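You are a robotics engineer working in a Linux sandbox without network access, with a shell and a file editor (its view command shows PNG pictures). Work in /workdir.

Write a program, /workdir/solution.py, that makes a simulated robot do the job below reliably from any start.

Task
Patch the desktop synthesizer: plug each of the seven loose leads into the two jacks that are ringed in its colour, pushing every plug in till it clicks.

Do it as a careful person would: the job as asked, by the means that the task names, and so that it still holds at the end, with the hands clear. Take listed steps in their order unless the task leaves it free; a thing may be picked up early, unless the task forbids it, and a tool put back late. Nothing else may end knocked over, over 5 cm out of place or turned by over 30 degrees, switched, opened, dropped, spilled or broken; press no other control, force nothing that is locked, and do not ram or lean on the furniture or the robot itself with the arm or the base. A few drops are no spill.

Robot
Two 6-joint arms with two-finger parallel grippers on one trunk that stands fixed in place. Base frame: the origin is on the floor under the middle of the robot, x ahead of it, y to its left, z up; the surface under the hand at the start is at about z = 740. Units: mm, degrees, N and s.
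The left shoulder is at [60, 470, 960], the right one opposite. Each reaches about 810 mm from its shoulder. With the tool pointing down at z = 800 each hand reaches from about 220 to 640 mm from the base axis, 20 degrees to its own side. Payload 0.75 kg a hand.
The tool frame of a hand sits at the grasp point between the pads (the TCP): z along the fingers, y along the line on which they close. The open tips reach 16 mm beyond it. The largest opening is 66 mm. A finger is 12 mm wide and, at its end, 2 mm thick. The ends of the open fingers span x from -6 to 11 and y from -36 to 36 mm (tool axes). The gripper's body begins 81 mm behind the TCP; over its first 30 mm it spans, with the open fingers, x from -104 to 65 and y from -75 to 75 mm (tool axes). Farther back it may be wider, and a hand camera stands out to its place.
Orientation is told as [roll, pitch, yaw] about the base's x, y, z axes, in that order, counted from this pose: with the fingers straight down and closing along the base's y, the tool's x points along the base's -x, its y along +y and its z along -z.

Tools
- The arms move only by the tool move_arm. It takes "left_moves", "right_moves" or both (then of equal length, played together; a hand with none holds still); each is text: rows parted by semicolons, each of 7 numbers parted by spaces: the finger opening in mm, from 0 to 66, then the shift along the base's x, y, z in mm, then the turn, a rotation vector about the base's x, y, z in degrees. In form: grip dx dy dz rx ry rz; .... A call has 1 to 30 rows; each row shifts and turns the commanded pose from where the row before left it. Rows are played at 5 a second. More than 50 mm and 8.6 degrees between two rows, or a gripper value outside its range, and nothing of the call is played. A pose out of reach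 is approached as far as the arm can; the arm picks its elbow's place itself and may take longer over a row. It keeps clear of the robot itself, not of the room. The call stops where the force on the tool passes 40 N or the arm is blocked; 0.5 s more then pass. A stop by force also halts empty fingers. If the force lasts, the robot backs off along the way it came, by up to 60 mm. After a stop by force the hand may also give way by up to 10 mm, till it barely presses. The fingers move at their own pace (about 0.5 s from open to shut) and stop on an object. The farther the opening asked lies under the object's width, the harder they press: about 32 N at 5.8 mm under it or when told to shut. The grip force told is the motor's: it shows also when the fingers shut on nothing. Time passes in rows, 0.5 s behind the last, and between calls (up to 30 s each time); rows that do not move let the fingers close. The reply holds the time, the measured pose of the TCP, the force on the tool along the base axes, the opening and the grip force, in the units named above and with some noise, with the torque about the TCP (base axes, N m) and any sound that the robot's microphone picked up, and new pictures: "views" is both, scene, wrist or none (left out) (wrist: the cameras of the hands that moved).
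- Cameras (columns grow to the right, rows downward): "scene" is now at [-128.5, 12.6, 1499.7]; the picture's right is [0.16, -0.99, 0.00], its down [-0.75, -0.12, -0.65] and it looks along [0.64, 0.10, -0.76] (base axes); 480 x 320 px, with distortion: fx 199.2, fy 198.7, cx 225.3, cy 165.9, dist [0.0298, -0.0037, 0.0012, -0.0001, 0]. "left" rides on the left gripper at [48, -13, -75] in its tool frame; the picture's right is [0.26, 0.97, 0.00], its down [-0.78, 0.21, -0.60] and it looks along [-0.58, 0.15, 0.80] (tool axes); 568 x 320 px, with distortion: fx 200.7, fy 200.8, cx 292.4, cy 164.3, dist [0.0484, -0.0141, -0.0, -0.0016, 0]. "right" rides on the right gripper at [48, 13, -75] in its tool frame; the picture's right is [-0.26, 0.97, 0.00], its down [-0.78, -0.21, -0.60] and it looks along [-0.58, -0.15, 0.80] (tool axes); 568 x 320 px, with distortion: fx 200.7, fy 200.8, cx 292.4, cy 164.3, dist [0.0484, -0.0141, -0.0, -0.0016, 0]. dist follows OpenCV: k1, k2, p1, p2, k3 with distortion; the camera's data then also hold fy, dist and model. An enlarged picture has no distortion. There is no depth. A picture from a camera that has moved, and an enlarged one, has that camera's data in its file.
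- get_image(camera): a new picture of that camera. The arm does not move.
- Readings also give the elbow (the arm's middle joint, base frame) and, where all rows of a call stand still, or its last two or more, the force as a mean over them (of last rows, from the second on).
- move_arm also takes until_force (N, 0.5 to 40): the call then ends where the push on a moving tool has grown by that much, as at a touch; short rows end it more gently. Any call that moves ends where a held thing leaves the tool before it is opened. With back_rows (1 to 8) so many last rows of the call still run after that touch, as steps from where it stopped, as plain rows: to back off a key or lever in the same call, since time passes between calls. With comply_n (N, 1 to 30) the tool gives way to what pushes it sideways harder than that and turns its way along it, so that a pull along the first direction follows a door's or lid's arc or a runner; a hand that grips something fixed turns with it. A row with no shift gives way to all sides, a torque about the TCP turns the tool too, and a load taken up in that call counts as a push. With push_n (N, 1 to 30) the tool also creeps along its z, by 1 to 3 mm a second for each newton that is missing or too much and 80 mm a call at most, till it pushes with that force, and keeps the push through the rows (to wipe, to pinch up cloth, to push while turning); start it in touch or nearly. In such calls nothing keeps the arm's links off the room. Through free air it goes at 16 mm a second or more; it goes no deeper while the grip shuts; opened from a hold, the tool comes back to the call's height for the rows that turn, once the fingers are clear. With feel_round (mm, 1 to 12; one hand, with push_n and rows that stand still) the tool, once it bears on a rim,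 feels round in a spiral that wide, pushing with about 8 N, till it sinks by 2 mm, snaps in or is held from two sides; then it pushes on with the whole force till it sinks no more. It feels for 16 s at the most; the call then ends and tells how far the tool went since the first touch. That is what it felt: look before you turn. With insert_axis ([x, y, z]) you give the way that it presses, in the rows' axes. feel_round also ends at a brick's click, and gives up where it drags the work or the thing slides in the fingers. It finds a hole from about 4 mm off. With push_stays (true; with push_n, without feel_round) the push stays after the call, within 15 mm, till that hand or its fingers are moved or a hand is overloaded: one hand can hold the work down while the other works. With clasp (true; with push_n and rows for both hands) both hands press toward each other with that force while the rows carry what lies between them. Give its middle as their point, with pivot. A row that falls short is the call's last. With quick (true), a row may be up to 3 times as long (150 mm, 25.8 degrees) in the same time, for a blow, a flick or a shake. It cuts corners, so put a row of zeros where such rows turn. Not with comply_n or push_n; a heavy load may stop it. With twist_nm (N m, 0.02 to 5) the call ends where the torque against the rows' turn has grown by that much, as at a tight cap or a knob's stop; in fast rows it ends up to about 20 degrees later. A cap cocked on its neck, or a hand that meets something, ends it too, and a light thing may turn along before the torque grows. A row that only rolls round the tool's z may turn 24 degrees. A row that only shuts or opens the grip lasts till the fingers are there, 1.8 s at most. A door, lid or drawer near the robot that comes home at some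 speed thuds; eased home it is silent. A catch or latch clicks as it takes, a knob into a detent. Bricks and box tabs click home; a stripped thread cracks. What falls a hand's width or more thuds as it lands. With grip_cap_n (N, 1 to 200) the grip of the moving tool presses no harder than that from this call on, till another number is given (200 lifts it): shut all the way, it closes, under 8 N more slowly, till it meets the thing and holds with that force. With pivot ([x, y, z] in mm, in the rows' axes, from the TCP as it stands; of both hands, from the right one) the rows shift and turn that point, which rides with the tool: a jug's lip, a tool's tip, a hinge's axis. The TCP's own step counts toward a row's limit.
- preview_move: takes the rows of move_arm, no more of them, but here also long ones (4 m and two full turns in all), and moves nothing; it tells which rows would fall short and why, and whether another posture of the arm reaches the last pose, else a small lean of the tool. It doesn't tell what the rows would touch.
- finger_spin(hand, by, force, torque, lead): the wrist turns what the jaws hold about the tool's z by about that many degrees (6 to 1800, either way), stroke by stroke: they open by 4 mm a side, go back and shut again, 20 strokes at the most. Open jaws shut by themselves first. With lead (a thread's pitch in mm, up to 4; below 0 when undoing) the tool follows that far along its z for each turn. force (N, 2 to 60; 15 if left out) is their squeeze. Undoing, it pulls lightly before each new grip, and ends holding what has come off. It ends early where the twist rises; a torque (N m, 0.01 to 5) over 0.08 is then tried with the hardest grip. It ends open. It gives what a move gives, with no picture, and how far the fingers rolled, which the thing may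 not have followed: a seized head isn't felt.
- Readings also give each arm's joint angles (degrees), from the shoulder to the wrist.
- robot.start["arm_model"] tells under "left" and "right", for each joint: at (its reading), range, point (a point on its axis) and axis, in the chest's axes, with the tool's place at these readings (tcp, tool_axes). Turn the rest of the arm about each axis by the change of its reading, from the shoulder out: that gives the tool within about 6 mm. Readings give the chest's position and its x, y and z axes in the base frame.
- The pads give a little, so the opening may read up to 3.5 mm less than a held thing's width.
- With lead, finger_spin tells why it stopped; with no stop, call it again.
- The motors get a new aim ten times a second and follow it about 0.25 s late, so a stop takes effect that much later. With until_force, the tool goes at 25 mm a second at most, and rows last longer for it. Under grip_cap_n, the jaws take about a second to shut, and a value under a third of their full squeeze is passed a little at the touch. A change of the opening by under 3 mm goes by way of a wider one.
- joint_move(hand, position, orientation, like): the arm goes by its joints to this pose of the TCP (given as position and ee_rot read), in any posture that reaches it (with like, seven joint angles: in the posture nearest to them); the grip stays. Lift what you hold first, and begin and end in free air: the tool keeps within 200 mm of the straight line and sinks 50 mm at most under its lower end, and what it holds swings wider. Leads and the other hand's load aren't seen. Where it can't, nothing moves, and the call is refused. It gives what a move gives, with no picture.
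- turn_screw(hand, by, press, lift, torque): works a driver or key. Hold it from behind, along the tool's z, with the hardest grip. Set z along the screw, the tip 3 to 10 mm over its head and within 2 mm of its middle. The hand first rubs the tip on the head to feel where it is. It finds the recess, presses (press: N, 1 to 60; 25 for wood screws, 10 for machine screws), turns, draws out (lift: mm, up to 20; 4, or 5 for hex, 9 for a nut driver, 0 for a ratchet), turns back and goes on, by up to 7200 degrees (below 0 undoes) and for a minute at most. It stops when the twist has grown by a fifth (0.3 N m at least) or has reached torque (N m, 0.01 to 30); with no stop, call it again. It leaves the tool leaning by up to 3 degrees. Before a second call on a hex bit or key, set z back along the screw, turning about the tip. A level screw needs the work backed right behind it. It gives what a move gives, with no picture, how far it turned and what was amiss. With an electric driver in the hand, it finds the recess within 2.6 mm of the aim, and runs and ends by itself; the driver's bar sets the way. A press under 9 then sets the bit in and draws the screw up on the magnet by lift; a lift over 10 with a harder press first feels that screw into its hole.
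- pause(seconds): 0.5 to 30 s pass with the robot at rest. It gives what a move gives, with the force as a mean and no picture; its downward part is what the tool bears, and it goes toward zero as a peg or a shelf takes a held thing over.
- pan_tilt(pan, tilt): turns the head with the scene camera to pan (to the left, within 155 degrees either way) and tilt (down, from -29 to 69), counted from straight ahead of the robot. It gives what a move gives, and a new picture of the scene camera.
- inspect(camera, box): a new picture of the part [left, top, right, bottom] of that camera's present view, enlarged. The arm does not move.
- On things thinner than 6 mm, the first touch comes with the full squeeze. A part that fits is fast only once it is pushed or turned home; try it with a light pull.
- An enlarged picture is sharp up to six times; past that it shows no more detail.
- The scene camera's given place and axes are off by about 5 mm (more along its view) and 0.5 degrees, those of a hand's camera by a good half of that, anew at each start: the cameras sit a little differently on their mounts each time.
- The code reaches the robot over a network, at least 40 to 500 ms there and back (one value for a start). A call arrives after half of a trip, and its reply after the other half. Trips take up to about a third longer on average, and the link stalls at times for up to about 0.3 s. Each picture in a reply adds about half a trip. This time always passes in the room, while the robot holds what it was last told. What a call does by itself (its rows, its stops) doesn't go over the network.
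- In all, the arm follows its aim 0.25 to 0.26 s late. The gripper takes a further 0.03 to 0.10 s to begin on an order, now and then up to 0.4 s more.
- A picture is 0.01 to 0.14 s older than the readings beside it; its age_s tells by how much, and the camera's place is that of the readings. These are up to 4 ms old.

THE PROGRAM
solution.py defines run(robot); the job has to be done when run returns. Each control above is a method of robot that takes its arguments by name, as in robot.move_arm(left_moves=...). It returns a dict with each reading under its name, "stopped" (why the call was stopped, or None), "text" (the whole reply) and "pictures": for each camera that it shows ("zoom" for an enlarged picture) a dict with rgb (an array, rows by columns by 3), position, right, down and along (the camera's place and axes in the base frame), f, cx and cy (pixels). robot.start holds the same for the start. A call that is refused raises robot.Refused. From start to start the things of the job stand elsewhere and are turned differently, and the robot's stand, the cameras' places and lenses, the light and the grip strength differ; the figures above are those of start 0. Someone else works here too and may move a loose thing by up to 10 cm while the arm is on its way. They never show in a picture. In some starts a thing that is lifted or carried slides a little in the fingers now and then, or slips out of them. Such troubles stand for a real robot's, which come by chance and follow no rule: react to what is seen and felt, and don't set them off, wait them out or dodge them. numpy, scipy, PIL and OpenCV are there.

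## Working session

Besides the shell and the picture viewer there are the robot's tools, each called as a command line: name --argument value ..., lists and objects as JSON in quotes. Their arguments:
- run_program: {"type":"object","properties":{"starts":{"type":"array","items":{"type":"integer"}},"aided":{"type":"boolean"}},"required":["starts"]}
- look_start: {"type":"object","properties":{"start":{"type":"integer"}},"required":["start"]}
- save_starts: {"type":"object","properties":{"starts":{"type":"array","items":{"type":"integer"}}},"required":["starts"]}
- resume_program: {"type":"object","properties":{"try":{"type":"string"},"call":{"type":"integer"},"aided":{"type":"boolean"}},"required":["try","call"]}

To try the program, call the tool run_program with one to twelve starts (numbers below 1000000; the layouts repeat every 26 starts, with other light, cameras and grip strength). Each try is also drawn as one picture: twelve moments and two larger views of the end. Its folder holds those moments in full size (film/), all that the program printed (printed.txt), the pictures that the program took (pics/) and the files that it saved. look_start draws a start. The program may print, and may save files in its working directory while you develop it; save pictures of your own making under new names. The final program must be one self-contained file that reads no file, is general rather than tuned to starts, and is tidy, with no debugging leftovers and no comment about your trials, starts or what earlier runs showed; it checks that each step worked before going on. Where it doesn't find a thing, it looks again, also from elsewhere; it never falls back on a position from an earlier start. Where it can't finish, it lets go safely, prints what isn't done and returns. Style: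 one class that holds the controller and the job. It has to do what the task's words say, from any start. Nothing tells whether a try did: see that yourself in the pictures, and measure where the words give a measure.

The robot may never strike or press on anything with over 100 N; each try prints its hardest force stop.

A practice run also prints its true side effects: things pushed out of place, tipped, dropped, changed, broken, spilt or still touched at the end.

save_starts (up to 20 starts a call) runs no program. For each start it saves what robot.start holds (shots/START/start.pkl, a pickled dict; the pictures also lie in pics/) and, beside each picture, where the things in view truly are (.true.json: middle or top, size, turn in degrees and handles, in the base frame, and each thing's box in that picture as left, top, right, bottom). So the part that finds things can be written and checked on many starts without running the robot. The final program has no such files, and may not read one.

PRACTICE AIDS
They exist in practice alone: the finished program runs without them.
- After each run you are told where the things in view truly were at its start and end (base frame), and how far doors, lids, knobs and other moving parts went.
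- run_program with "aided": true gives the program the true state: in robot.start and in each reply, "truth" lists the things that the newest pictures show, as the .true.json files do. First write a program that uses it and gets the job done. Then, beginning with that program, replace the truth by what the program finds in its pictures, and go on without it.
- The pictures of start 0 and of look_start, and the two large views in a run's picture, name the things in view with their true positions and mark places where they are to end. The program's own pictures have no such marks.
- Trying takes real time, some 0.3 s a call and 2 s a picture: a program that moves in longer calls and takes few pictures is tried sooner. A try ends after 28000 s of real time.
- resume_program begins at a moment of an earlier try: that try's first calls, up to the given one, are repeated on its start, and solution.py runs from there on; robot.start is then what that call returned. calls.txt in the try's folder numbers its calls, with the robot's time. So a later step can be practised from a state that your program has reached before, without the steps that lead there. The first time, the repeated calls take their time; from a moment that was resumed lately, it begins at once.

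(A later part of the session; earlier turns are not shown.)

```bash
cd /workdir && wc -l src/*.py && cat src/a_math.py
```

```text
  164 src/a_math.py
  151 src/b_kin.py
  322 src/c_see.py
  786 src/d_job.py
   52 src/z_dev.py
 1475 total
import collections
import contextlib
import itertools

import cv2
import numpy as np
from scipy.optimize import least_squares
from scipy.spatial.transform import Rotation

# The robot.
HANDS = ('left', 'right')
SHOULDER = {'left': np.array([60., 470., 960.]), 'right': np.array([60., -470., 960.])}
JOINT_SIGNS = {'left': np.array([-1, 1, 1, -1, 1, -1]), 'right': np.ones(6)}
TOOL_DOWN = np.diag([-1., 1., -1.])
UPPER_ARM, UPPER_ARM_ANGLE = np.hypot(300, 59.55), np.degrees(np.arctan2(59.55, 300))
FOREARM, HAND_LENGTH = 300., 199.7
FRICTION = np.array([0.33, 0.56, 0.42, 0.04, 0.08, 0.2])  # degrees that a moving joint trails its command
TRIM = np.array([0.6, 0.8, 0.8, 3., 1., 3.])  # and by how much that may vary
STIFFNESS = np.array([75., 255., 215., 16., 70., 10.])  # N m per radian
STAND_FRONT, STAND_TOP = 195., 835.
TABLE = 740.
AHEAD, UP = np.eye(3)[::2]
WORKSPACE = np.array([[200., -730.], [690., 590.]])

# The synthesizer, about the middle of its jacks: x toward the knobs, y to the left.
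PANEL_HEIGHT = 43.
JACKS = np.array([[-21. + 42 * row, 120. - 30 * col, 0.] for row in (0, 1) for col in range(9)])
RING = 12.
HUES = {'red': 2, 'orange': 25, 'yellow': 50, 'green': 128, 'blue': 222, 'purple': 278}
LEADS = (*HUES, 'white')
BOUNCE_HUE = 4.  # light thrown back by the wood shifts warm colours this far toward red

# A plug, along its axis from the middle of its body.
TIP, FRONT, GRIP, REAR, TAIL = 26., 12., -6., -13., -21.
PLUG_RADIUS, PIN_RADIUS, TIP_RADIUS = 5.2, 1.6, 0.8
HEXAGON = np.array([(0, 6 * np.cos(a), 6 * np.sin(a)) for a in np.radians(np.arange(0, 360, 60))])
# Its outline: place along the axis, radius, share of the radius to the side, and which end (0 for the flanks).
OUTLINE = np.array([(along, radius, side, 0) for side in (-1, 1) for along, radius in
                    [(a, 5.75) for a in np.linspace(-11, 10, 8)] + [(-16, 3.5), (-18, 3.2), (-20, 2.9), (-24, 1.8)]]
                   + [(FRONT, 5.6, side, 1) for side in np.linspace(-0.7, 0.7, 8)]
                   + [(REAR, 5.6, side, -1) for side in (-0.9, -0.8, 0.8, 0.9)])
HANG_HEIGHT = TABLE + 455  # with one plug held this high, the other hangs well clear of the table
HANG_SPAN, LAID_SPAN = 325., 300.  # how far the hand draws a hanging lead out, and how far apart its plugs then lie
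SLACK = 215.  # a lying plug this near to its mate's jack is not dragged

# Ways to take a lying plug: tilt toward its pin, roll of the hand, lean about its axis, and skew that shutting takes out.
# The first two tilts, with the first roll, are fit for plugging in.
GRASPS = np.stack(np.meshgrid((40., 35., 25., 15., 0., -15., -25., -35.), (180., 0.), (0., -12., 12.),
                              (0., -12., 12., -24., 24.), indexing='ij'), -1)
AZIMUTHS = np.arange(-100, 101, 5.)  # of the fingers over the panel
PUSHES = ((7, 0), (11, 0), (15, 0), (20, 0), (20, 5), (20, -5), (26, 0), (30, 0))  # force, and angle to rock a plug that jams

Plug = collections.namedtuple('Plug', 'middle yaw')
Plan = collections.namedtuple('Plan', 'cost hand plug grasp jack place laying hang', defaults=(None,) * 7)


class Trouble(Exception):
    """A step has not worked."""


def turn(axis, degrees):
    """Rotation matrices about the x (0), y (1) or z (2) axis."""
    a = np.radians(degrees)
    R = np.zeros(np.shape(a) + (3, 3))
    i, j = (axis + 1) % 3, (axis + 2) % 3
    R[..., axis, axis] = 1
    R[..., i, i] = R[..., j, j] = np.cos(a)
    R[..., j, i] = np.sin(a)
    R[..., i, j] = -np.sin(a)
    return R


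def rotvec(R):
    return np.degrees(Rotation.from_matrix(R).as_rotvec())


def rotmat(vector):
    return Rotation.from_rotvec(np.radians(vector)).as_matrix()


def wrap(degrees):
    return (np.asarray(degrees) + 180) % 360 - 180


def norm(v):
    return np.linalg.norm(v, axis=-1)


def heading(degrees):
    return turn(2, degrees)[..., 0]


def bearing(v):
    return np.degrees(np.arctan2(v[..., 1], v[..., 0]))


def ramp(x, low, high):
    return np.clip((x - low) / (high - low), 0, 1)


def excess(x, limit, scale):
    return (np.maximum(x - limit, 0) / scale) ** 2


def least(costs):
    return np.unravel_index(costs.argmin(), costs.shape)


def circle(radius, count):
    return radius * heading(np.arange(count) * 360 / count)


def camera_axes(picture):
    u, _, v = np.linalg.svd(np.array([picture['right'], picture['down'], picture['along']], float).T)
    return u @ v


def pixels(picture, Q):
    """Pixel coordinates of points given in the camera's frame."""
    depth = np.maximum(Q[..., 2], 1)
    x, y = Q[..., 0] / depth, Q[..., 1] / depth
    if 'dist' in picture:
        k1, k2, p1, p2, k3 = picture['dist']
        r = np.minimum(x * x + y * y, 3.2)
        g = 1 + r * (k1 + r * (k2 + r * k3))
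        x, y = x * g + 2 * p1 * x * y + p2 * (r + 2 * x * x), y * g + p1 * (r + 2 * y * y) + 2 * p2 * x * y
    return np.stack([picture['cx'] + picture['f'] * x, picture['cy'] + picture.get('fy', picture['f']) * y], -1)


def project(picture, P):
    return pixels(picture, (P - picture['position']) @ camera_axes(picture))


def in_view(picture, uv):
    return ((uv >= 0) & (uv <= np.array(picture['rgb'].shape[1::-1]) - 1)).all(-1)


def sample(image, uv):
    """Bilinear values of an image at pixel coordinates; zero outside."""
    flat = uv.reshape(-1, uv.shape[-2], 2).astype(np.float32)
    return cv2.remap(image, flat, None, cv2.INTER_LINEAR).reshape(uv.shape[:-1] + image.shape[2:])


def plan_grid(low, high, step, z):
    """Points of a level plane, rows along x and columns along y."""
    X, Y = np.meshgrid(np.arange(low[0], high[0], step), np.arange(low[1], high[1], step), indexing='ij')
    return np.stack([X, Y, np.full_like(X, z)], -1)


def plan_view(pictures, P):
    """What the pictures show at these points; later pictures cover earlier ones."""
    view = np.zeros(P.shape, np.float32)
    for picture in pictures:
        uv = project(picture, P)
        seen = in_view(picture, uv)
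        view[seen] = sample(picture['rgb'], uv)[seen]
    return view


def overhead(pictures, centre, half):
    """A picture as from straight above, made of what the pictures show in the level plane round a centre."""
    P = plan_grid(centre - half, centre + half, 0.5, centre[2])
    return {'rgb': plan_view(pictures, P), 'position': P[0, 0] + 1000 * UP, 'f': 2000., 'cx': 0., 'cy': 0.,
            'right': (0, 1, 0), 'down': (1, 0, 0), 'along': (0, 0, -1)}
```

```bash
cd /workdir && cat src/b_kin.py
```

```text
def forward(hand, q):
    """Tool position and axes for joint angles (waist, shoulder, elbow, forearm roll, pitch, roll)."""
    R = turn(2, q[..., 0])
    p = SHOULDER[hand] + (R @ turn(1, q[..., 1] + UPPER_ARM_ANGLE))[..., 2] * UPPER_ARM
    R = R @ turn(1, q[..., 1] + q[..., 2])
    p = p + R[..., 2] * FOREARM
    R = R @ wrist_axes(q[..., 3:])
    return p + R[..., 2] * HAND_LENGTH, R


def wrist_axes(wrist):
    return turn(2, wrist[..., 0]) @ turn(1, wrist[..., 1]) @ turn(2, wrist[..., 2])


def arm_angles(hand, position, point, elbow):
    """Waist, shoulder and elbow that bring a point of the forearm's frame nearest to a position, within the elbow's range."""
    w = position - SHOULDER[hand]
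    radius = np.sqrt(np.maximum(norm(w[..., :2]) ** 2 - point[..., 1] ** 2, 1))
    length = np.hypot(point[..., 0], point[..., 2])
    bend = np.arccos(np.clip((radius ** 2 + w[..., 2] ** 2 - UPPER_ARM ** 2 - length ** 2) / (2 * UPPER_ARM * length), -1, 1))
    offset = np.arctan2(point[..., 0], point[..., 2]) - np.radians(UPPER_ARM_ANGLE)
    bend = np.clip(bend - offset, *np.radians(elbow)) + offset
    lean = np.arctan2(radius, w[..., 2]) - np.arctan2(length * np.sin(bend), UPPER_ARM + length * np.cos(bend))
    return np.stack([bearing(w) - np.degrees(np.arctan2(point[..., 1], radius)), np.degrees(lean) - UPPER_ARM_ANGLE,
                     np.degrees(bend - offset)], -1)


def inverse(hand, p, R):
    """Joint angles for a tool pose, with the elbow up and a positive wrist pitch."""
    arm = arm_angles(hand, p - R[..., 2] * HAND_LENGTH, UP * FOREARM, (0., 180.))
    M = np.swapaxes(turn(2, arm[..., 0]) @ turn(1, arm[..., 1] + arm[..., 2]), -1, -2) @ R
    wrist = [bearing(M[..., 2]), np.degrees(np.arccos(np.clip(M[..., 2, 2], -1, 1))),
             np.degrees(np.arctan2(M[..., 2, 1], -M[..., 2, 0]))]
    return np.concatenate([arm, np.stack(wrist, -1)], -1)


def steer(hand, point, position, wrist):
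    """Joint angles that bring a point of the tool as near to a position as they can with the wrist's angles given."""
    offset = UP * FOREARM + (wrist_axes(wrist) @ (UP * HAND_LENGTH + point)[..., None])[..., 0]
    return np.concatenate([arm_angles(hand, position, offset, (24., 158.)), wrist], -1)


def sag(q):
    """What has to be added to joint angles so that the soft joints come to rest there."""
    forearm = turn(1, q[1] + q[2])
    moment = np.cross(UP, (forearm @ wrist_axes(q[3:]))[:, 2])
    upper, lower = np.sin(np.radians(q[1] + UPPER_ARM_ANGLE)), forearm[0, 2]
    return -np.array([0, 0.25 * upper + 0.85 * lower + 0.27 * moment[1], 0.66 * lower,
                      moment @ forearm[:, 2], 0.32 * moment @ (forearm @ turn(2, q[3]))[:, 1], 0])


def strain(q):
    """Cost of a posture: it rises toward the joints' ends and the straight wrist, and is infinite past them."""
    parts = np.stack([ramp(q[..., 1], 60, 68.5), ramp(q[..., 2], 55, 34), ramp(q[..., 2], 150, 165),
                      ramp(abs(q[..., 3]), 145, 165), ramp(q[..., 4], 27, 13), ramp(q[..., 4], 100, 118),
                      ramp(abs(q[..., 5]), 150, 166)])
    return np.where(parts.max(0) < 1, (parts ** 2).sum(0), np.inf)


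def tool_axes(azimuth, tilt, roll, lean=0.):
    """Fingers tilted from straight down toward the azimuth; at roll 0 the hand camera is underneath."""
    return turn(2, azimuth) @ turn(0, lean) @ turn(1, 180 - np.asarray(tilt)) @ turn(2, roll)


def grip_point(R):
    """Where a lying plug's axis crosses the pads when the fingertips touch the table with these axes."""
    rise = R[..., 2, 0]
    return np.stack([3.6 - 3.3 * rise, 0 * rise, 11 + 1.3 * abs(rise)], -1)


def holding(tilt, roll):
    """A plug's axes and middle in tool axes, once it is picked up with this tilt and roll."""
    R = tool_axes(0., tilt, roll)
    return np.swapaxes(R, -1, -2), grip_point(R) - GRIP * R[..., 0, :]


def lying(yaw, lean=0.):
    return turn(2, yaw) @ turn(0, lean)


def standing(azimuth):
    """Axes of a plug with its pin down and the fingers pointing toward the azimuth."""
    return turn(2, azimuth + 180) @ turn(1, 90.)


def tool_pose(held, middle, axes):
    """The tool's pose that gives a held plug this middle and these axes."""
    R = axes @ np.swapaxes(held[0], -1, -2)
    return middle - (R @ held[1][..., None])[..., 0], R


def grasp_pose(plug, grasp):
    """The tool's pose with the open fingers round a lying plug; for many of both, the plugs run along the first axis."""
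    tilt, roll, lean, skew = np.moveaxis(grasp, -1, 0)
    yaw = np.reshape(plug.yaw, np.shape(plug.yaw) + (1,) * tilt.ndim)
    middle = plug.middle.reshape(yaw.shape + (3,)) + GRIP * (heading(yaw) - heading(yaw + skew))
    return tool_pose(holding(tilt, roll), middle, lying(yaw + skew, lean))


def finger_points(gap):
    """Corners of both fingers' cross-sections from the tip back, in tool axes."""
    sections = (((-1.3, 8.5), 1.2, 16), ((-4.6, 10.5), 6, 6), ((-8, 12.5), 11.3, -5), ((-14, 17), 14, -16),
                ((-21, 22), 18, -28), ((-28, 28), 22, -42), ((-18, 18), 22, -70))
    return np.array([[(x, side * (gap / 2 + y), z) for xs, thickness, z in sections for x in xs for y in (0, thickness)]
                     for side in (-1, 1)])


def hand_points(gap):
    """Points on the outline of the fingers, the gripper, its cameras and the wrist, in tool axes."""
    bar = [(x, y, z) for x in (-16, 16) for z in (-76, -100) for y in range(-75, 76, 25)]
    body = [(x, y, z) for y in (-21, 0, 21) for x, z in ((-104, -95), (-106, -112), (-82, -102), (-60, -108), (-80, -135),
                                                          (48, -72), (65, -81), (60, -100), (-30, -150), (30, -150))]
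    corners = finger_points(gap).reshape(2, -1, 2, 2, 3)
    return np.vstack([corners.reshape(-1, 3), (corners[:, 1:] + corners[:, :-1]).mean(3).reshape(-1, 3) / 2, bar, body])


def pose_cost(hand, p, R, gap, boxes):
    """Cost of tool poses: the posture's strain and the hand's nearness to the table and to boxes (axes, origin, low, high)."""
    cost = strain(inverse(hand, p, R))
    reached = np.isfinite(cost)
    points = hand_points(gap)
    P = p[reached][:, None] + points @ np.swapaxes(R[reached], -1, -2)
    room = np.where(points[:, 2] < -20, P[..., 2] - TABLE, np.inf)
    for axes, origin, low, high in boxes:
        Q = (P - origin) @ axes
        outside = np.maximum(low - Q, Q - high)
        room = np.minimum(room, norm(np.maximum(outside, 0)) + np.minimum(outside.max(-1), 0))
    margin = 2 + 0.06 * norm(points - [4, 0, 16])
    cost[reached] += (np.maximum(10 - (room - margin).min(-1), 0) / 7) ** 3
    return cost


def paced(hand, path, speed, ease):
    """Rows along a dense joint path, at most speed mm apart, that gather and lose speed over about ease rows."""
    p, R = forward(hand, path)
    steps = np.max([norm(np.diff(p, axis=0)) / speed, norm(rotvec(R[1:] @ np.swapaxes(R[:-1], 1, 2))) / 8,
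                    abs(np.diff(path, axis=0)).max(1) / 11], 0)
    done = np.r_[0, np.cumsum(steps + 1e-9)]
    k = np.arange(int(np.ceil(done[-1] + 0.65 * ease)))
    share = np.minimum(np.minimum(k + 1, 0.5 + 0.75 * k[::-1]) / ease, 1)
    marks = np.cumsum(share) / share.sum() * done[-1]
    return np.stack([np.interp(marks, done, joint) for joint in path.T], -1)


def likeliest_hole(misses):
    """Where to aim next, from the place where a hole is thought to be, after a tip has come down beside it at these places."""
    P = plan_grid((-5, -5), (5.1, 5.1), 0.5, 0.)
    chance = np.exp(-norm(P) ** 2 / 8) * np.prod([ramp(norm((P - miss)[..., :2]), 0.8, 2.2) + 0.02 for miss in misses], 0)
    return P[least(-cv2.GaussianBlur(chance, (0, 0), 2))]
```

```bash
cd /workdir && sed -n 1,400p src/c_see.py
```

```text
def unit(v):
    return v / np.maximum(norm(v), 1e-6)[..., None]


def hsv(rgb):
    rgb = np.asarray(rgb, np.float32)
    out = cv2.cvtColor(rgb.reshape(-1, 1, 3), cv2.COLOR_RGB2HSV).reshape(rgb.shape)
    return out[..., 0], out[..., 1], out[..., 2]


def table_colour(rgb, guess):
    """The commonest colour near the guess."""
    flat = rgb.reshape(-1, 3)[::7].astype(float)
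    for tolerance in (8, 5, 4):
        near = flat[(unit(flat) @ unit(guess) > np.cos(np.radians(tolerance))) & (norm(flat) > 0.4 * norm(guess))]
        if len(near) > len(flat) / 20:
            guess = np.median(near, 0)
    return guess


def hue_window(hue, own, others):
    """One at the own hue, falling to zero about halfway to the nearest other hue on either side."""
    gaps = (np.array(others) - own) % 360
    offset = wrap(hue - own)
    return ramp(np.where(offset > 0, offset / min(gaps.min(), 75), -offset / min(360 - gaps.max(), 75)), 0.62, 0.36)


def lead_map(rgb, palette, name):
    """Three channels for a view of the table: the lead's colour, the grey of a pin, and how pale things are."""
    cast = table_colour(rgb, palette['table']) / palette['table']
    hue, saturation, value = hsv(cv2.GaussianBlur(rgb.astype(np.float32), (0, 0), 0.7))
    known = {key: hsv(colour * cast) for key, colour in palette.items()}
    hues = {key: h - BOUNCE_HUE * (key in ('orange', 'yellow')) for key, (h, _, _) in known.items() if key != 'white'}
    grey = ramp(saturation / known['table'][1], 0.85, 0.6)
    light = value / known[name][2]
    if name == 'white':
        colour = ramp(saturation / known['table'][1], 0.75, 0.55) * ramp(light, 0.33, 0.47)
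    else:
        least = 0.3 if name == 'orange' else 0.08
        colour = hue_window(hue, hues.pop(name), list(hues.values()))
        colour *= ramp(saturation / known[name][1], 0.35, 0.55) * ramp(light, least, 1.6 * least)
    return np.dstack([colour, grey, 1 - saturation / known['table'][1]]).astype(np.float32)


def patch(along, across):
    return np.array([[a, b, 0.] for a in along for b in across])


def plug_likeness(look, centres, yaws):
    """Scores lying plugs: a thick body with free sides, a cable at one end and a pin at the other."""
    def at(along, across, channel=0):
        return look(centres[:, None] + patch(along, across) @ np.swapaxes(turn(2, yaws), -1, -2))[..., channel]

    length = (-10, -5, 0, 5, 10)
    body = at(length, (-3.5, 0, 3.5)).mean(1) ** 2 * (1 - at(length, (-10, 10)).mean(1))
    neck = at((-15, -18, -21), (0,)).mean(1) * (1 - at((-19, -22), (-7, 7)).mean(1))
    nose = (1 - at((19, 22), (-5, 5)).mean(1)) * (1 - 0.7 * at((31, 35), (-1.5, 1.5)).mean(1))
    pin = np.clip(1.5 * at((18, 20, 22), (0,), 1).mean(1) - at((19, 22), (-5, 5), 1).mean(1), 0, 1)
    cable = at((-25, -29, -33, -37), np.arange(-9, 9.1, 1.5)).reshape(len(centres), 4, -1)
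    cable = np.minimum(1.5 * (cable.max(2) - cable.mean(2)), 1).mean(1)
    return body * nose * (0.4 + 0.6 * neck) * (0.4 + 0.6 * cable) * (0.5 + 0.5 * pin)


def find_plugs(maps, P):
    """Lying plugs in a 1 mm plan view of one colour: (score, middle of the body, heading of the pin), best first."""
    thick = cv2.GaussianBlur(maps[..., 0], (0, 0), 3)
    thick *= thick - cv2.GaussianBlur(maps[..., 0], (0, 0), 9) > 0.2
    seeds = P[::2, ::2][thick[::2, ::2] > 0.6]
    if not len(seeds):
        return []
    seeds = seeds[::len(seeds) // 900 + 1]
    centres, yaws = np.repeat(seeds, 36, 0), np.tile(np.arange(36) * 10., len(seeds))
    scores = plug_likeness(lambda Q: sample(maps, (Q - P[0, 0])[..., 1::-1]), centres, yaws)
    found = []
    while scores.max() > 0.3:
        near = norm(centres - centres[scores.argmax()]) < 17
        weight = np.clip(scores - 0.85 * scores.max(), 0, None) * near * (abs(wrap(yaws - yaws[scores.argmax()])) < 45)
        found.append((scores.max(), weight @ centres / weight.sum(), bearing(weight @ heading(yaws))))
        scores[near] = 0
    return found


def climb(score, spread, counts):
    """The change with the best score, by random search under a Gaussian prior."""
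    random, mean, covariance = np.random.default_rng(0), np.zeros(len(spread)), np.diag(spread ** 2)
    for count in counts:
        changes = random.multivariate_normal(mean, covariance, count)
        best = changes[np.argsort(0.5 * ((changes / spread) ** 2).sum(1) - score(changes))[:50]]
        mean, covariance = best.mean(0), np.cov(best.T) * 1.5 + np.diag((spread * 0.015) ** 2)
    return mean


def plug_rim(eye, middles, pins, swell, margin):
    """Points just inside and just outside the outline of plugs (rows) as seen from the eye."""
    along, radius, across, ahead = OUTLINE.T
    radius = radius + swell[:, None] * (radius > 5)
    centres = middles[:, None] + along[:, None] * pins[:, None]
    sight = unit(centres - eye)
    side = unit(np.cross(pins[:, None], sight))
    onward = np.cross(sight, side) * ahead[:, None]
    bulge = abs((sight * pins[:, None]).sum(-1)) * np.sqrt(1 - across ** 2)
    rim = centres + radius[..., None] * (side * across[:, None] + onward * bulge[..., None])
    outward = np.where(ahead[:, None] == 0, side * across[:, None], onward)
    return rim - margin * outward, rim + margin * outward


def fit_plug(picture, colour, shown, axes, middle, spread):
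    """Fits a plug's outline to a map of its colour, where that is not hidden.

    spread: along, across and up in mm, pitch and yaw in degrees. Gives its axes, its middle and the agreement.
    """
    def moved(changes):
        return axes @ turn(2, changes[..., 4]) @ turn(1, changes[..., 3]), middle + changes[..., :3] @ axes.T

    def agreement(changes):
        R, middles = moved(changes)
        inner, outer = (sample(image, project(picture, P))
                        for P in plug_rim(picture['position'], middles, R[..., 0], changes[:, 5], margin))
        weight = inner[..., 1] * outer[..., 1]
        return (weight * (inner[..., 0] - outer[..., 0])).sum(1), weight.sum(1)

    spread, found = np.r_[spread, 0.25], np.zeros(6)
    for margin, counts in ((1.8, (2000, 1000, 500, 500)), (0.7, (500,) * 7)):
        blur = 0.7 * margin * picture['f'] / norm(middle - picture['position'])
        image = np.dstack([cv2.GaussianBlur(colour, (0, 0), blur), shown])
        narrow = np.minimum(spread, [1.5, 1.5, 4, 8, 4, 1]) if margin < 1 else spread
        found = found + climb(lambda changes: 3 * agreement(found + changes)[0], narrow, counts)
    (total,), (weight,) = agreement(found[None])
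    return *moved(found), total / max(weight, 10) / 0.85


def plug_edges(eye):
    """The edges of a plug that show from an eye, in its own axes: points, directions, and body (0), pin (1) or tip (2)."""
    sides = np.roll(HEXAGON, -1, 0) - HEXAGON
    facing = unit(HEXAGON + sides / 2) @ eye > PLUG_RADIUS
    rows = []
    for k, (corner, side) in enumerate(zip(HEXAGON, sides)):
        if facing[k] or facing[k - 1]:
            rows += [(*corner + along * AHEAD, *AHEAD, 0) for along in np.arange(-10, 11.5, 1.5)]
        if facing[k] != (eye[0] > FRONT):
            rows += [(*corner + share * side + FRONT * AHEAD, *side / 6, 0) for share in np.linspace(0.12, 0.88, 7)]
    across = unit(np.cross(AHEAD, eye))
    end = TIP * AHEAD + TIP_RADIUS * unit(eye * [0, 1, 1]) * np.sign(TIP - eye[0])
    rows += [(*along * AHEAD + radius * across, *AHEAD, 1) for along in range(18, 24) for radius in (-PIN_RADIUS, PIN_RADIUS)]
    rows += [(*end + aside * across, *across, 2) for aside in np.linspace(-0.3, 0.3, 7)]
    rows = np.array(rows)
    return rows[:, :3], rows[:, 3:6], rows[:, 6].astype(int)


def seek_edges(picture, images, axes, middle, reach):
    """A plug's edges that show within reach of where they are expected: points, kinds, normals and pixels."""
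    points, directions, kinds = plug_edges((picture['position'] - middle) @ axes)
    uv, onward, core = (project(picture, middle + P @ axes.T)
                        for P in (points, points + 0.1 * directions, points * AHEAD - (directions[:, :1] == 0) * AHEAD))
    along = unit(onward - uv)
    normals = along[:, ::-1] * [1, -1]
    normals *= np.sign(((uv - core) * normals).sum(1))[:, None]
    steps = np.linspace(-1, 1, 41) * np.where(kinds == 2, 2.5, reach)[:, None] * picture['f'] / norm(middle - picture['position'])
    profiles = np.mean([sample(images, (uv + k * along)[:, None] + steps[..., None] * normals[:, None]) for k in (-1, 0, 1)], 0)
    slopes = np.gradient(profiles[..., :4], axis=1) / np.diff(steps)[:, :1, None]
    strength = cv2.GaussianBlur(np.where(kinds[:, None] > 0, -100 * slopes[..., 3], norm(slopes[..., :3])), (9, 1), 1.5)
    peaks, heights = strength.argmax(1), strength.max(1)
    weights = np.clip(strength - 0.6 * heights[:, None], 1e-9, None) * (abs(np.arange(41) - peaks[:, None]) < 10)
    seen = uv + normals * ((weights * steps).sum(1) / weights.sum(1))[:, None]
    good = (heights > 2.5) & (abs(peaks - 20) < 17) & (profiles[..., 4].min(1) > 0.9)
    return points[good], kinds[good], normals[good], seen[good]


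def gauge_plug(picture, pale, shown, axes, middle, spread):
    """The exact pose of a near plug from its edges: how many of them agree, its axes and its middle."""
    def moved(x):
        return axes @ turn(2, x[4]) @ turn(1, x[3]) @ turn(0, x[5]), middle + axes @ x[:3]

    def residuals(x):
        R, centre = moved(x)
        off = ((project(picture, centre + points @ R.T) - seen) * normals).sum(1)
        return np.r_[off / np.array([0.12, 0.2, 0.12])[kinds] * norm(middle - picture['position']) / picture['f'], x / spread]

    images, found = np.dstack([cv2.GaussianBlur(picture['rgb'].astype(np.float32), (0, 0), 0.6), pale, shown]), np.zeros(6)
    limit = 2.5 * np.maximum(spread, 1)
    for reach in (1.4, 1., 0.7):
        points, kinds, normals, seen = seek_edges(picture, images, *moved(found), reach)
        fit = least_squares(residuals, found, bounds=(-limit, limit), loss='cauchy', f_scale=1.5 + 6 * (reach > 1), max_nfev=12)
        found = fit.x
    return np.exp(-fit.fun[:-6] ** 2 / 2).sum(), *moved(found)


def match_plug(picture, pale, shown, axes, middle, pitch):
    """The best gauging of a plug whose roll is unknown and whose pitch is known only to so many degrees."""
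    return max((gauge_plug(picture, pale, shown, axes @ turn(1, tilt) @ turn(0, roll), middle, (3, 2, 4, pitch, 3, 20))
                for roll in range(-20, 40, 10) for tilt in (0, pitch, 2 * pitch)), key=lambda fit: fit[0])


def finger_mask(picture, fingers):
    """One where a picture is not covered by these fingers (sets of corners)."""
    shown = np.ones(picture['rgb'].shape[:2], np.float32)
    for corners in fingers:
        hull = cv2.convexHull(np.round(project(picture, corners)).astype(np.int32))
        cv2.fillConvexPoly(shown, hull, 0)
        cv2.polylines(shown, [hull], True, 0, int(2 * picture['f'] / norm(corners[0] - picture['position'])) + 1)
    return shown


def find_grid(pictures):
    """The pose of the field of jacks, as bright discs on a dark panel."""
    step, pad = 2., 70
    P = plan_grid(WORKSPACE[0], WORKSPACE[1], step, TABLE + PANEL_HEIGHT)
    radius = np.hypot(*np.mgrid[-9:10, -9:10]) * step
    inner, outer = radius < RING - 1, (radius > RING + 1) & (radius < RING + 5)
    discs = cv2.filter2D(np.log(plan_view(pictures, P).max(2) + 20), -1, inner / inner.sum() - outer / outer.sum())
    rows, columns = discs.shape
    discs = np.pad(np.clip(discs, -1, 0.5), pad)
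    best = (-np.inf, None)
    for yaw in np.arange(-45, 45.1, 1.5):
        offsets = np.round(JACKS @ turn(2, yaw).T / step).astype(int) + pad
        score = sum(discs[i:i + rows, j:j + columns] for i, j, _ in offsets)
        if score.max() > best[0]:
            best = (score.max(), (turn(2, yaw), P[np.unravel_index(score.argmax(), score.shape)]))
    return best[1]


def ring_maps(rgb, palette):
    """For a view of the panel: a map of each ring colour and of the dark ground."""
    hue, saturation, value = hsv(cv2.GaussianBlur(rgb.astype(np.float32), (0, 0), 0.7))
    known = {name: hsv(colour) for name, colour in palette.items() if name != 'table'}
    light = value / np.median([v for _, _, v in known.values()])
    maps = {'dark': ramp(light, 0.55, 0.4) * ramp(saturation, 0.55, 0.4)}
    for name, (h, s, _) in known.items():
        if name == 'white':
            maps[name] = ramp(saturation, 0.42, 0.3) * ramp(light, 0.42, 0.6)
        else:
            others = [other[0] for key, other in known.items() if key not in (name, 'white')]
            maps[name] = hue_window(hue, h, others) * ramp(saturation / s, 0.45, 0.65) * ramp(light, 0.12, 0.22)
    return {name: m.astype(np.float32) for name, m in maps.items()}


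def nudged(pose, change, pivot):
    """A pose after shifts and turns (six numbers each) about a pivot."""
    R = rotmat(change[..., 3:])
    return R @ pose[0], R @ (pose[1] - pivot) + pivot + change[..., :3]


def seek_rings(picture, maps, rings, pose, pivot, spread):
    """A rough pose of the panel by random search about a guess."""
    names = list(maps)
    stack = np.stack([np.pad(maps[name], 1, constant_values=0.6 if name == 'dark' else 0.3) for name in names])
    points = np.vstack([JACKS[jack] + circle(r, 8) for jack in rings for r in (RING - 3, RING + 2.3)])
    layers = np.repeat([names.index(key) for name in rings.values() for key in (name, 'dark')], 8)
    weights = np.tile(np.repeat([1, 0.3], 8), len(rings))

    def score(changes):
        R, t = nudged(pose, changes, pivot)
        uv = project(picture, points @ np.swapaxes(R, 1, 2) + t[:, None])
        u, v = (np.clip(uv[..., k] + 1.5, 0, stack.shape[2 - k] - 1).astype(int) for k in (0, 1))
        return stack[layers, v, u] @ weights

    return nudged(pose, climb(score, spread, (2500, 2000) + (600,) * 7), pivot)


def ring_edges(picture, maps, rings, pose, reach):
    """Where the rings' outer edges show: their jacks, outward directions and pixels."""
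    value, outward = picture['rgb'].max(2).astype(np.float32), circle(1, 48)
    radii, found = RING + np.linspace(-reach - 0.8, reach + 0.8, 41), []
    for jack, name in rings.items():
        uv = project(picture, (JACKS[jack] + outward[:, None] * radii[:, None]) @ pose[0].T + pose[1])
        inside, dark = sample(maps[name], uv), sample(maps['dark'], uv)
        fall = cv2.GaussianBlur(-np.diff(sample(value, uv)), (7, 1), 1.5)
        for k in np.flatnonzero(in_view(picture, uv).all(1)):
            m = fall[k, 4:-4].argmax() + 4
            if min(inside[k, :m].max(), dark[k, m + 1:].max()) > 0.7 and fall[k, m] > 0:
                weight = np.clip(fall[k, m - 4:m + 5] - 0.4 * fall[k, m], 0, None)
                at = m + 0.5 + weight @ np.arange(-4, 5) / weight.sum()
                found.append([*JACKS[jack], *outward[k], *(np.interp(at, np.arange(41), side) for side in uv[k].T)])
    return np.split(np.array(found).reshape(-1, 8), [3, 6], 1)


def fit_rings(picture, maps, rings, pose, pivot, spread):
    """The exact pose of the panel from its rings' edges, and how many edge points agree with it."""
    limit = np.r_[4 * spread, 2]
    for reach in (2.5, 1.2):
        centres, outward, seen = ring_edges(picture, maps, rings, pose, reach)
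        if len(seen) < 25:
            return pose, 0
        ahead, behind = (project(picture, (centres + RING * outward + side * np.cross(UP, outward)) @ pose[0].T + pose[1])
                         for side in (0.1, -0.1))
        normals = unit(ahead - behind)[:, ::-1] * [1, -1]

        def residuals(x):
            R, t = nudged(pose, x[:6], pivot)
            off = project(picture, (centres + (RING + x[6]) * outward) @ R.T + t) - seen
            return np.r_[(off * normals).sum(1), 0.5 * x[:6] / spread, 2 * x[6]]

        fit = least_squares(residuals, np.zeros(7), bounds=(-limit, limit), loss='cauchy', f_scale=0.7, max_nfev=20)
        pose = nudged(pose, fit.x[:6], pivot)
    return pose, int((abs(fit.fun[:-7]) < 1).sum())


def hole_shows(pictures, centre):
    """Whether a jack shows empty: a black hole in a grey nut."""
    hole = plan_view(pictures, plan_grid(centre - 1.5, centre + 1.6, 0.5, centre[2])).max(2).min()
    _, saturation, value = hsv(np.median(plan_view(pictures, centre + circle(3.4, 16)[None]), (0, 1)))
    return hole < 0.2 * value and saturation < 0.4


def sight_finger(picture, corners):
    """The direction in which a dark fingertip's upper corner truly shows, or None if it does not stand out."""
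    half = int(0.07 * picture['f'])
    outline = project(picture, corners)
    corner = np.round(outline[2])
    drawn = np.zeros((2 * half + 1,) * 2, np.uint8)
    cv2.fillConvexPoly(drawn, cv2.convexHull(np.round((outline - corner + half) * 16).astype(np.int32)), 255, cv2.LINE_AA, 4)
    window = cv2.getRectSubPix(picture['rgb'].max(2).astype(np.float32), (4 * half + 1,) * 2, tuple(corner))
    low, high = np.percentile(window, (8, 70))
    dark = ramp((window - low) / max(high - low, 1), 0.7, 0.3).astype(np.float32)
    likeness = cv2.matchTemplate(dark, drawn.astype(np.float32), cv2.TM_CCOEFF_NORMED)
    if likeness.max() < 0.97:
        return None
    weight = np.clip(likeness - likeness.max() + 0.02, 0, None)
    u, v = outline[2] + (np.indices(weight.shape)[::-1] * weight).sum((1, 2)) / weight.sum() - half
    return camera_axes(picture) @ unit(np.array([u - picture['cx'], v - picture['cy'], picture['f']]))
```

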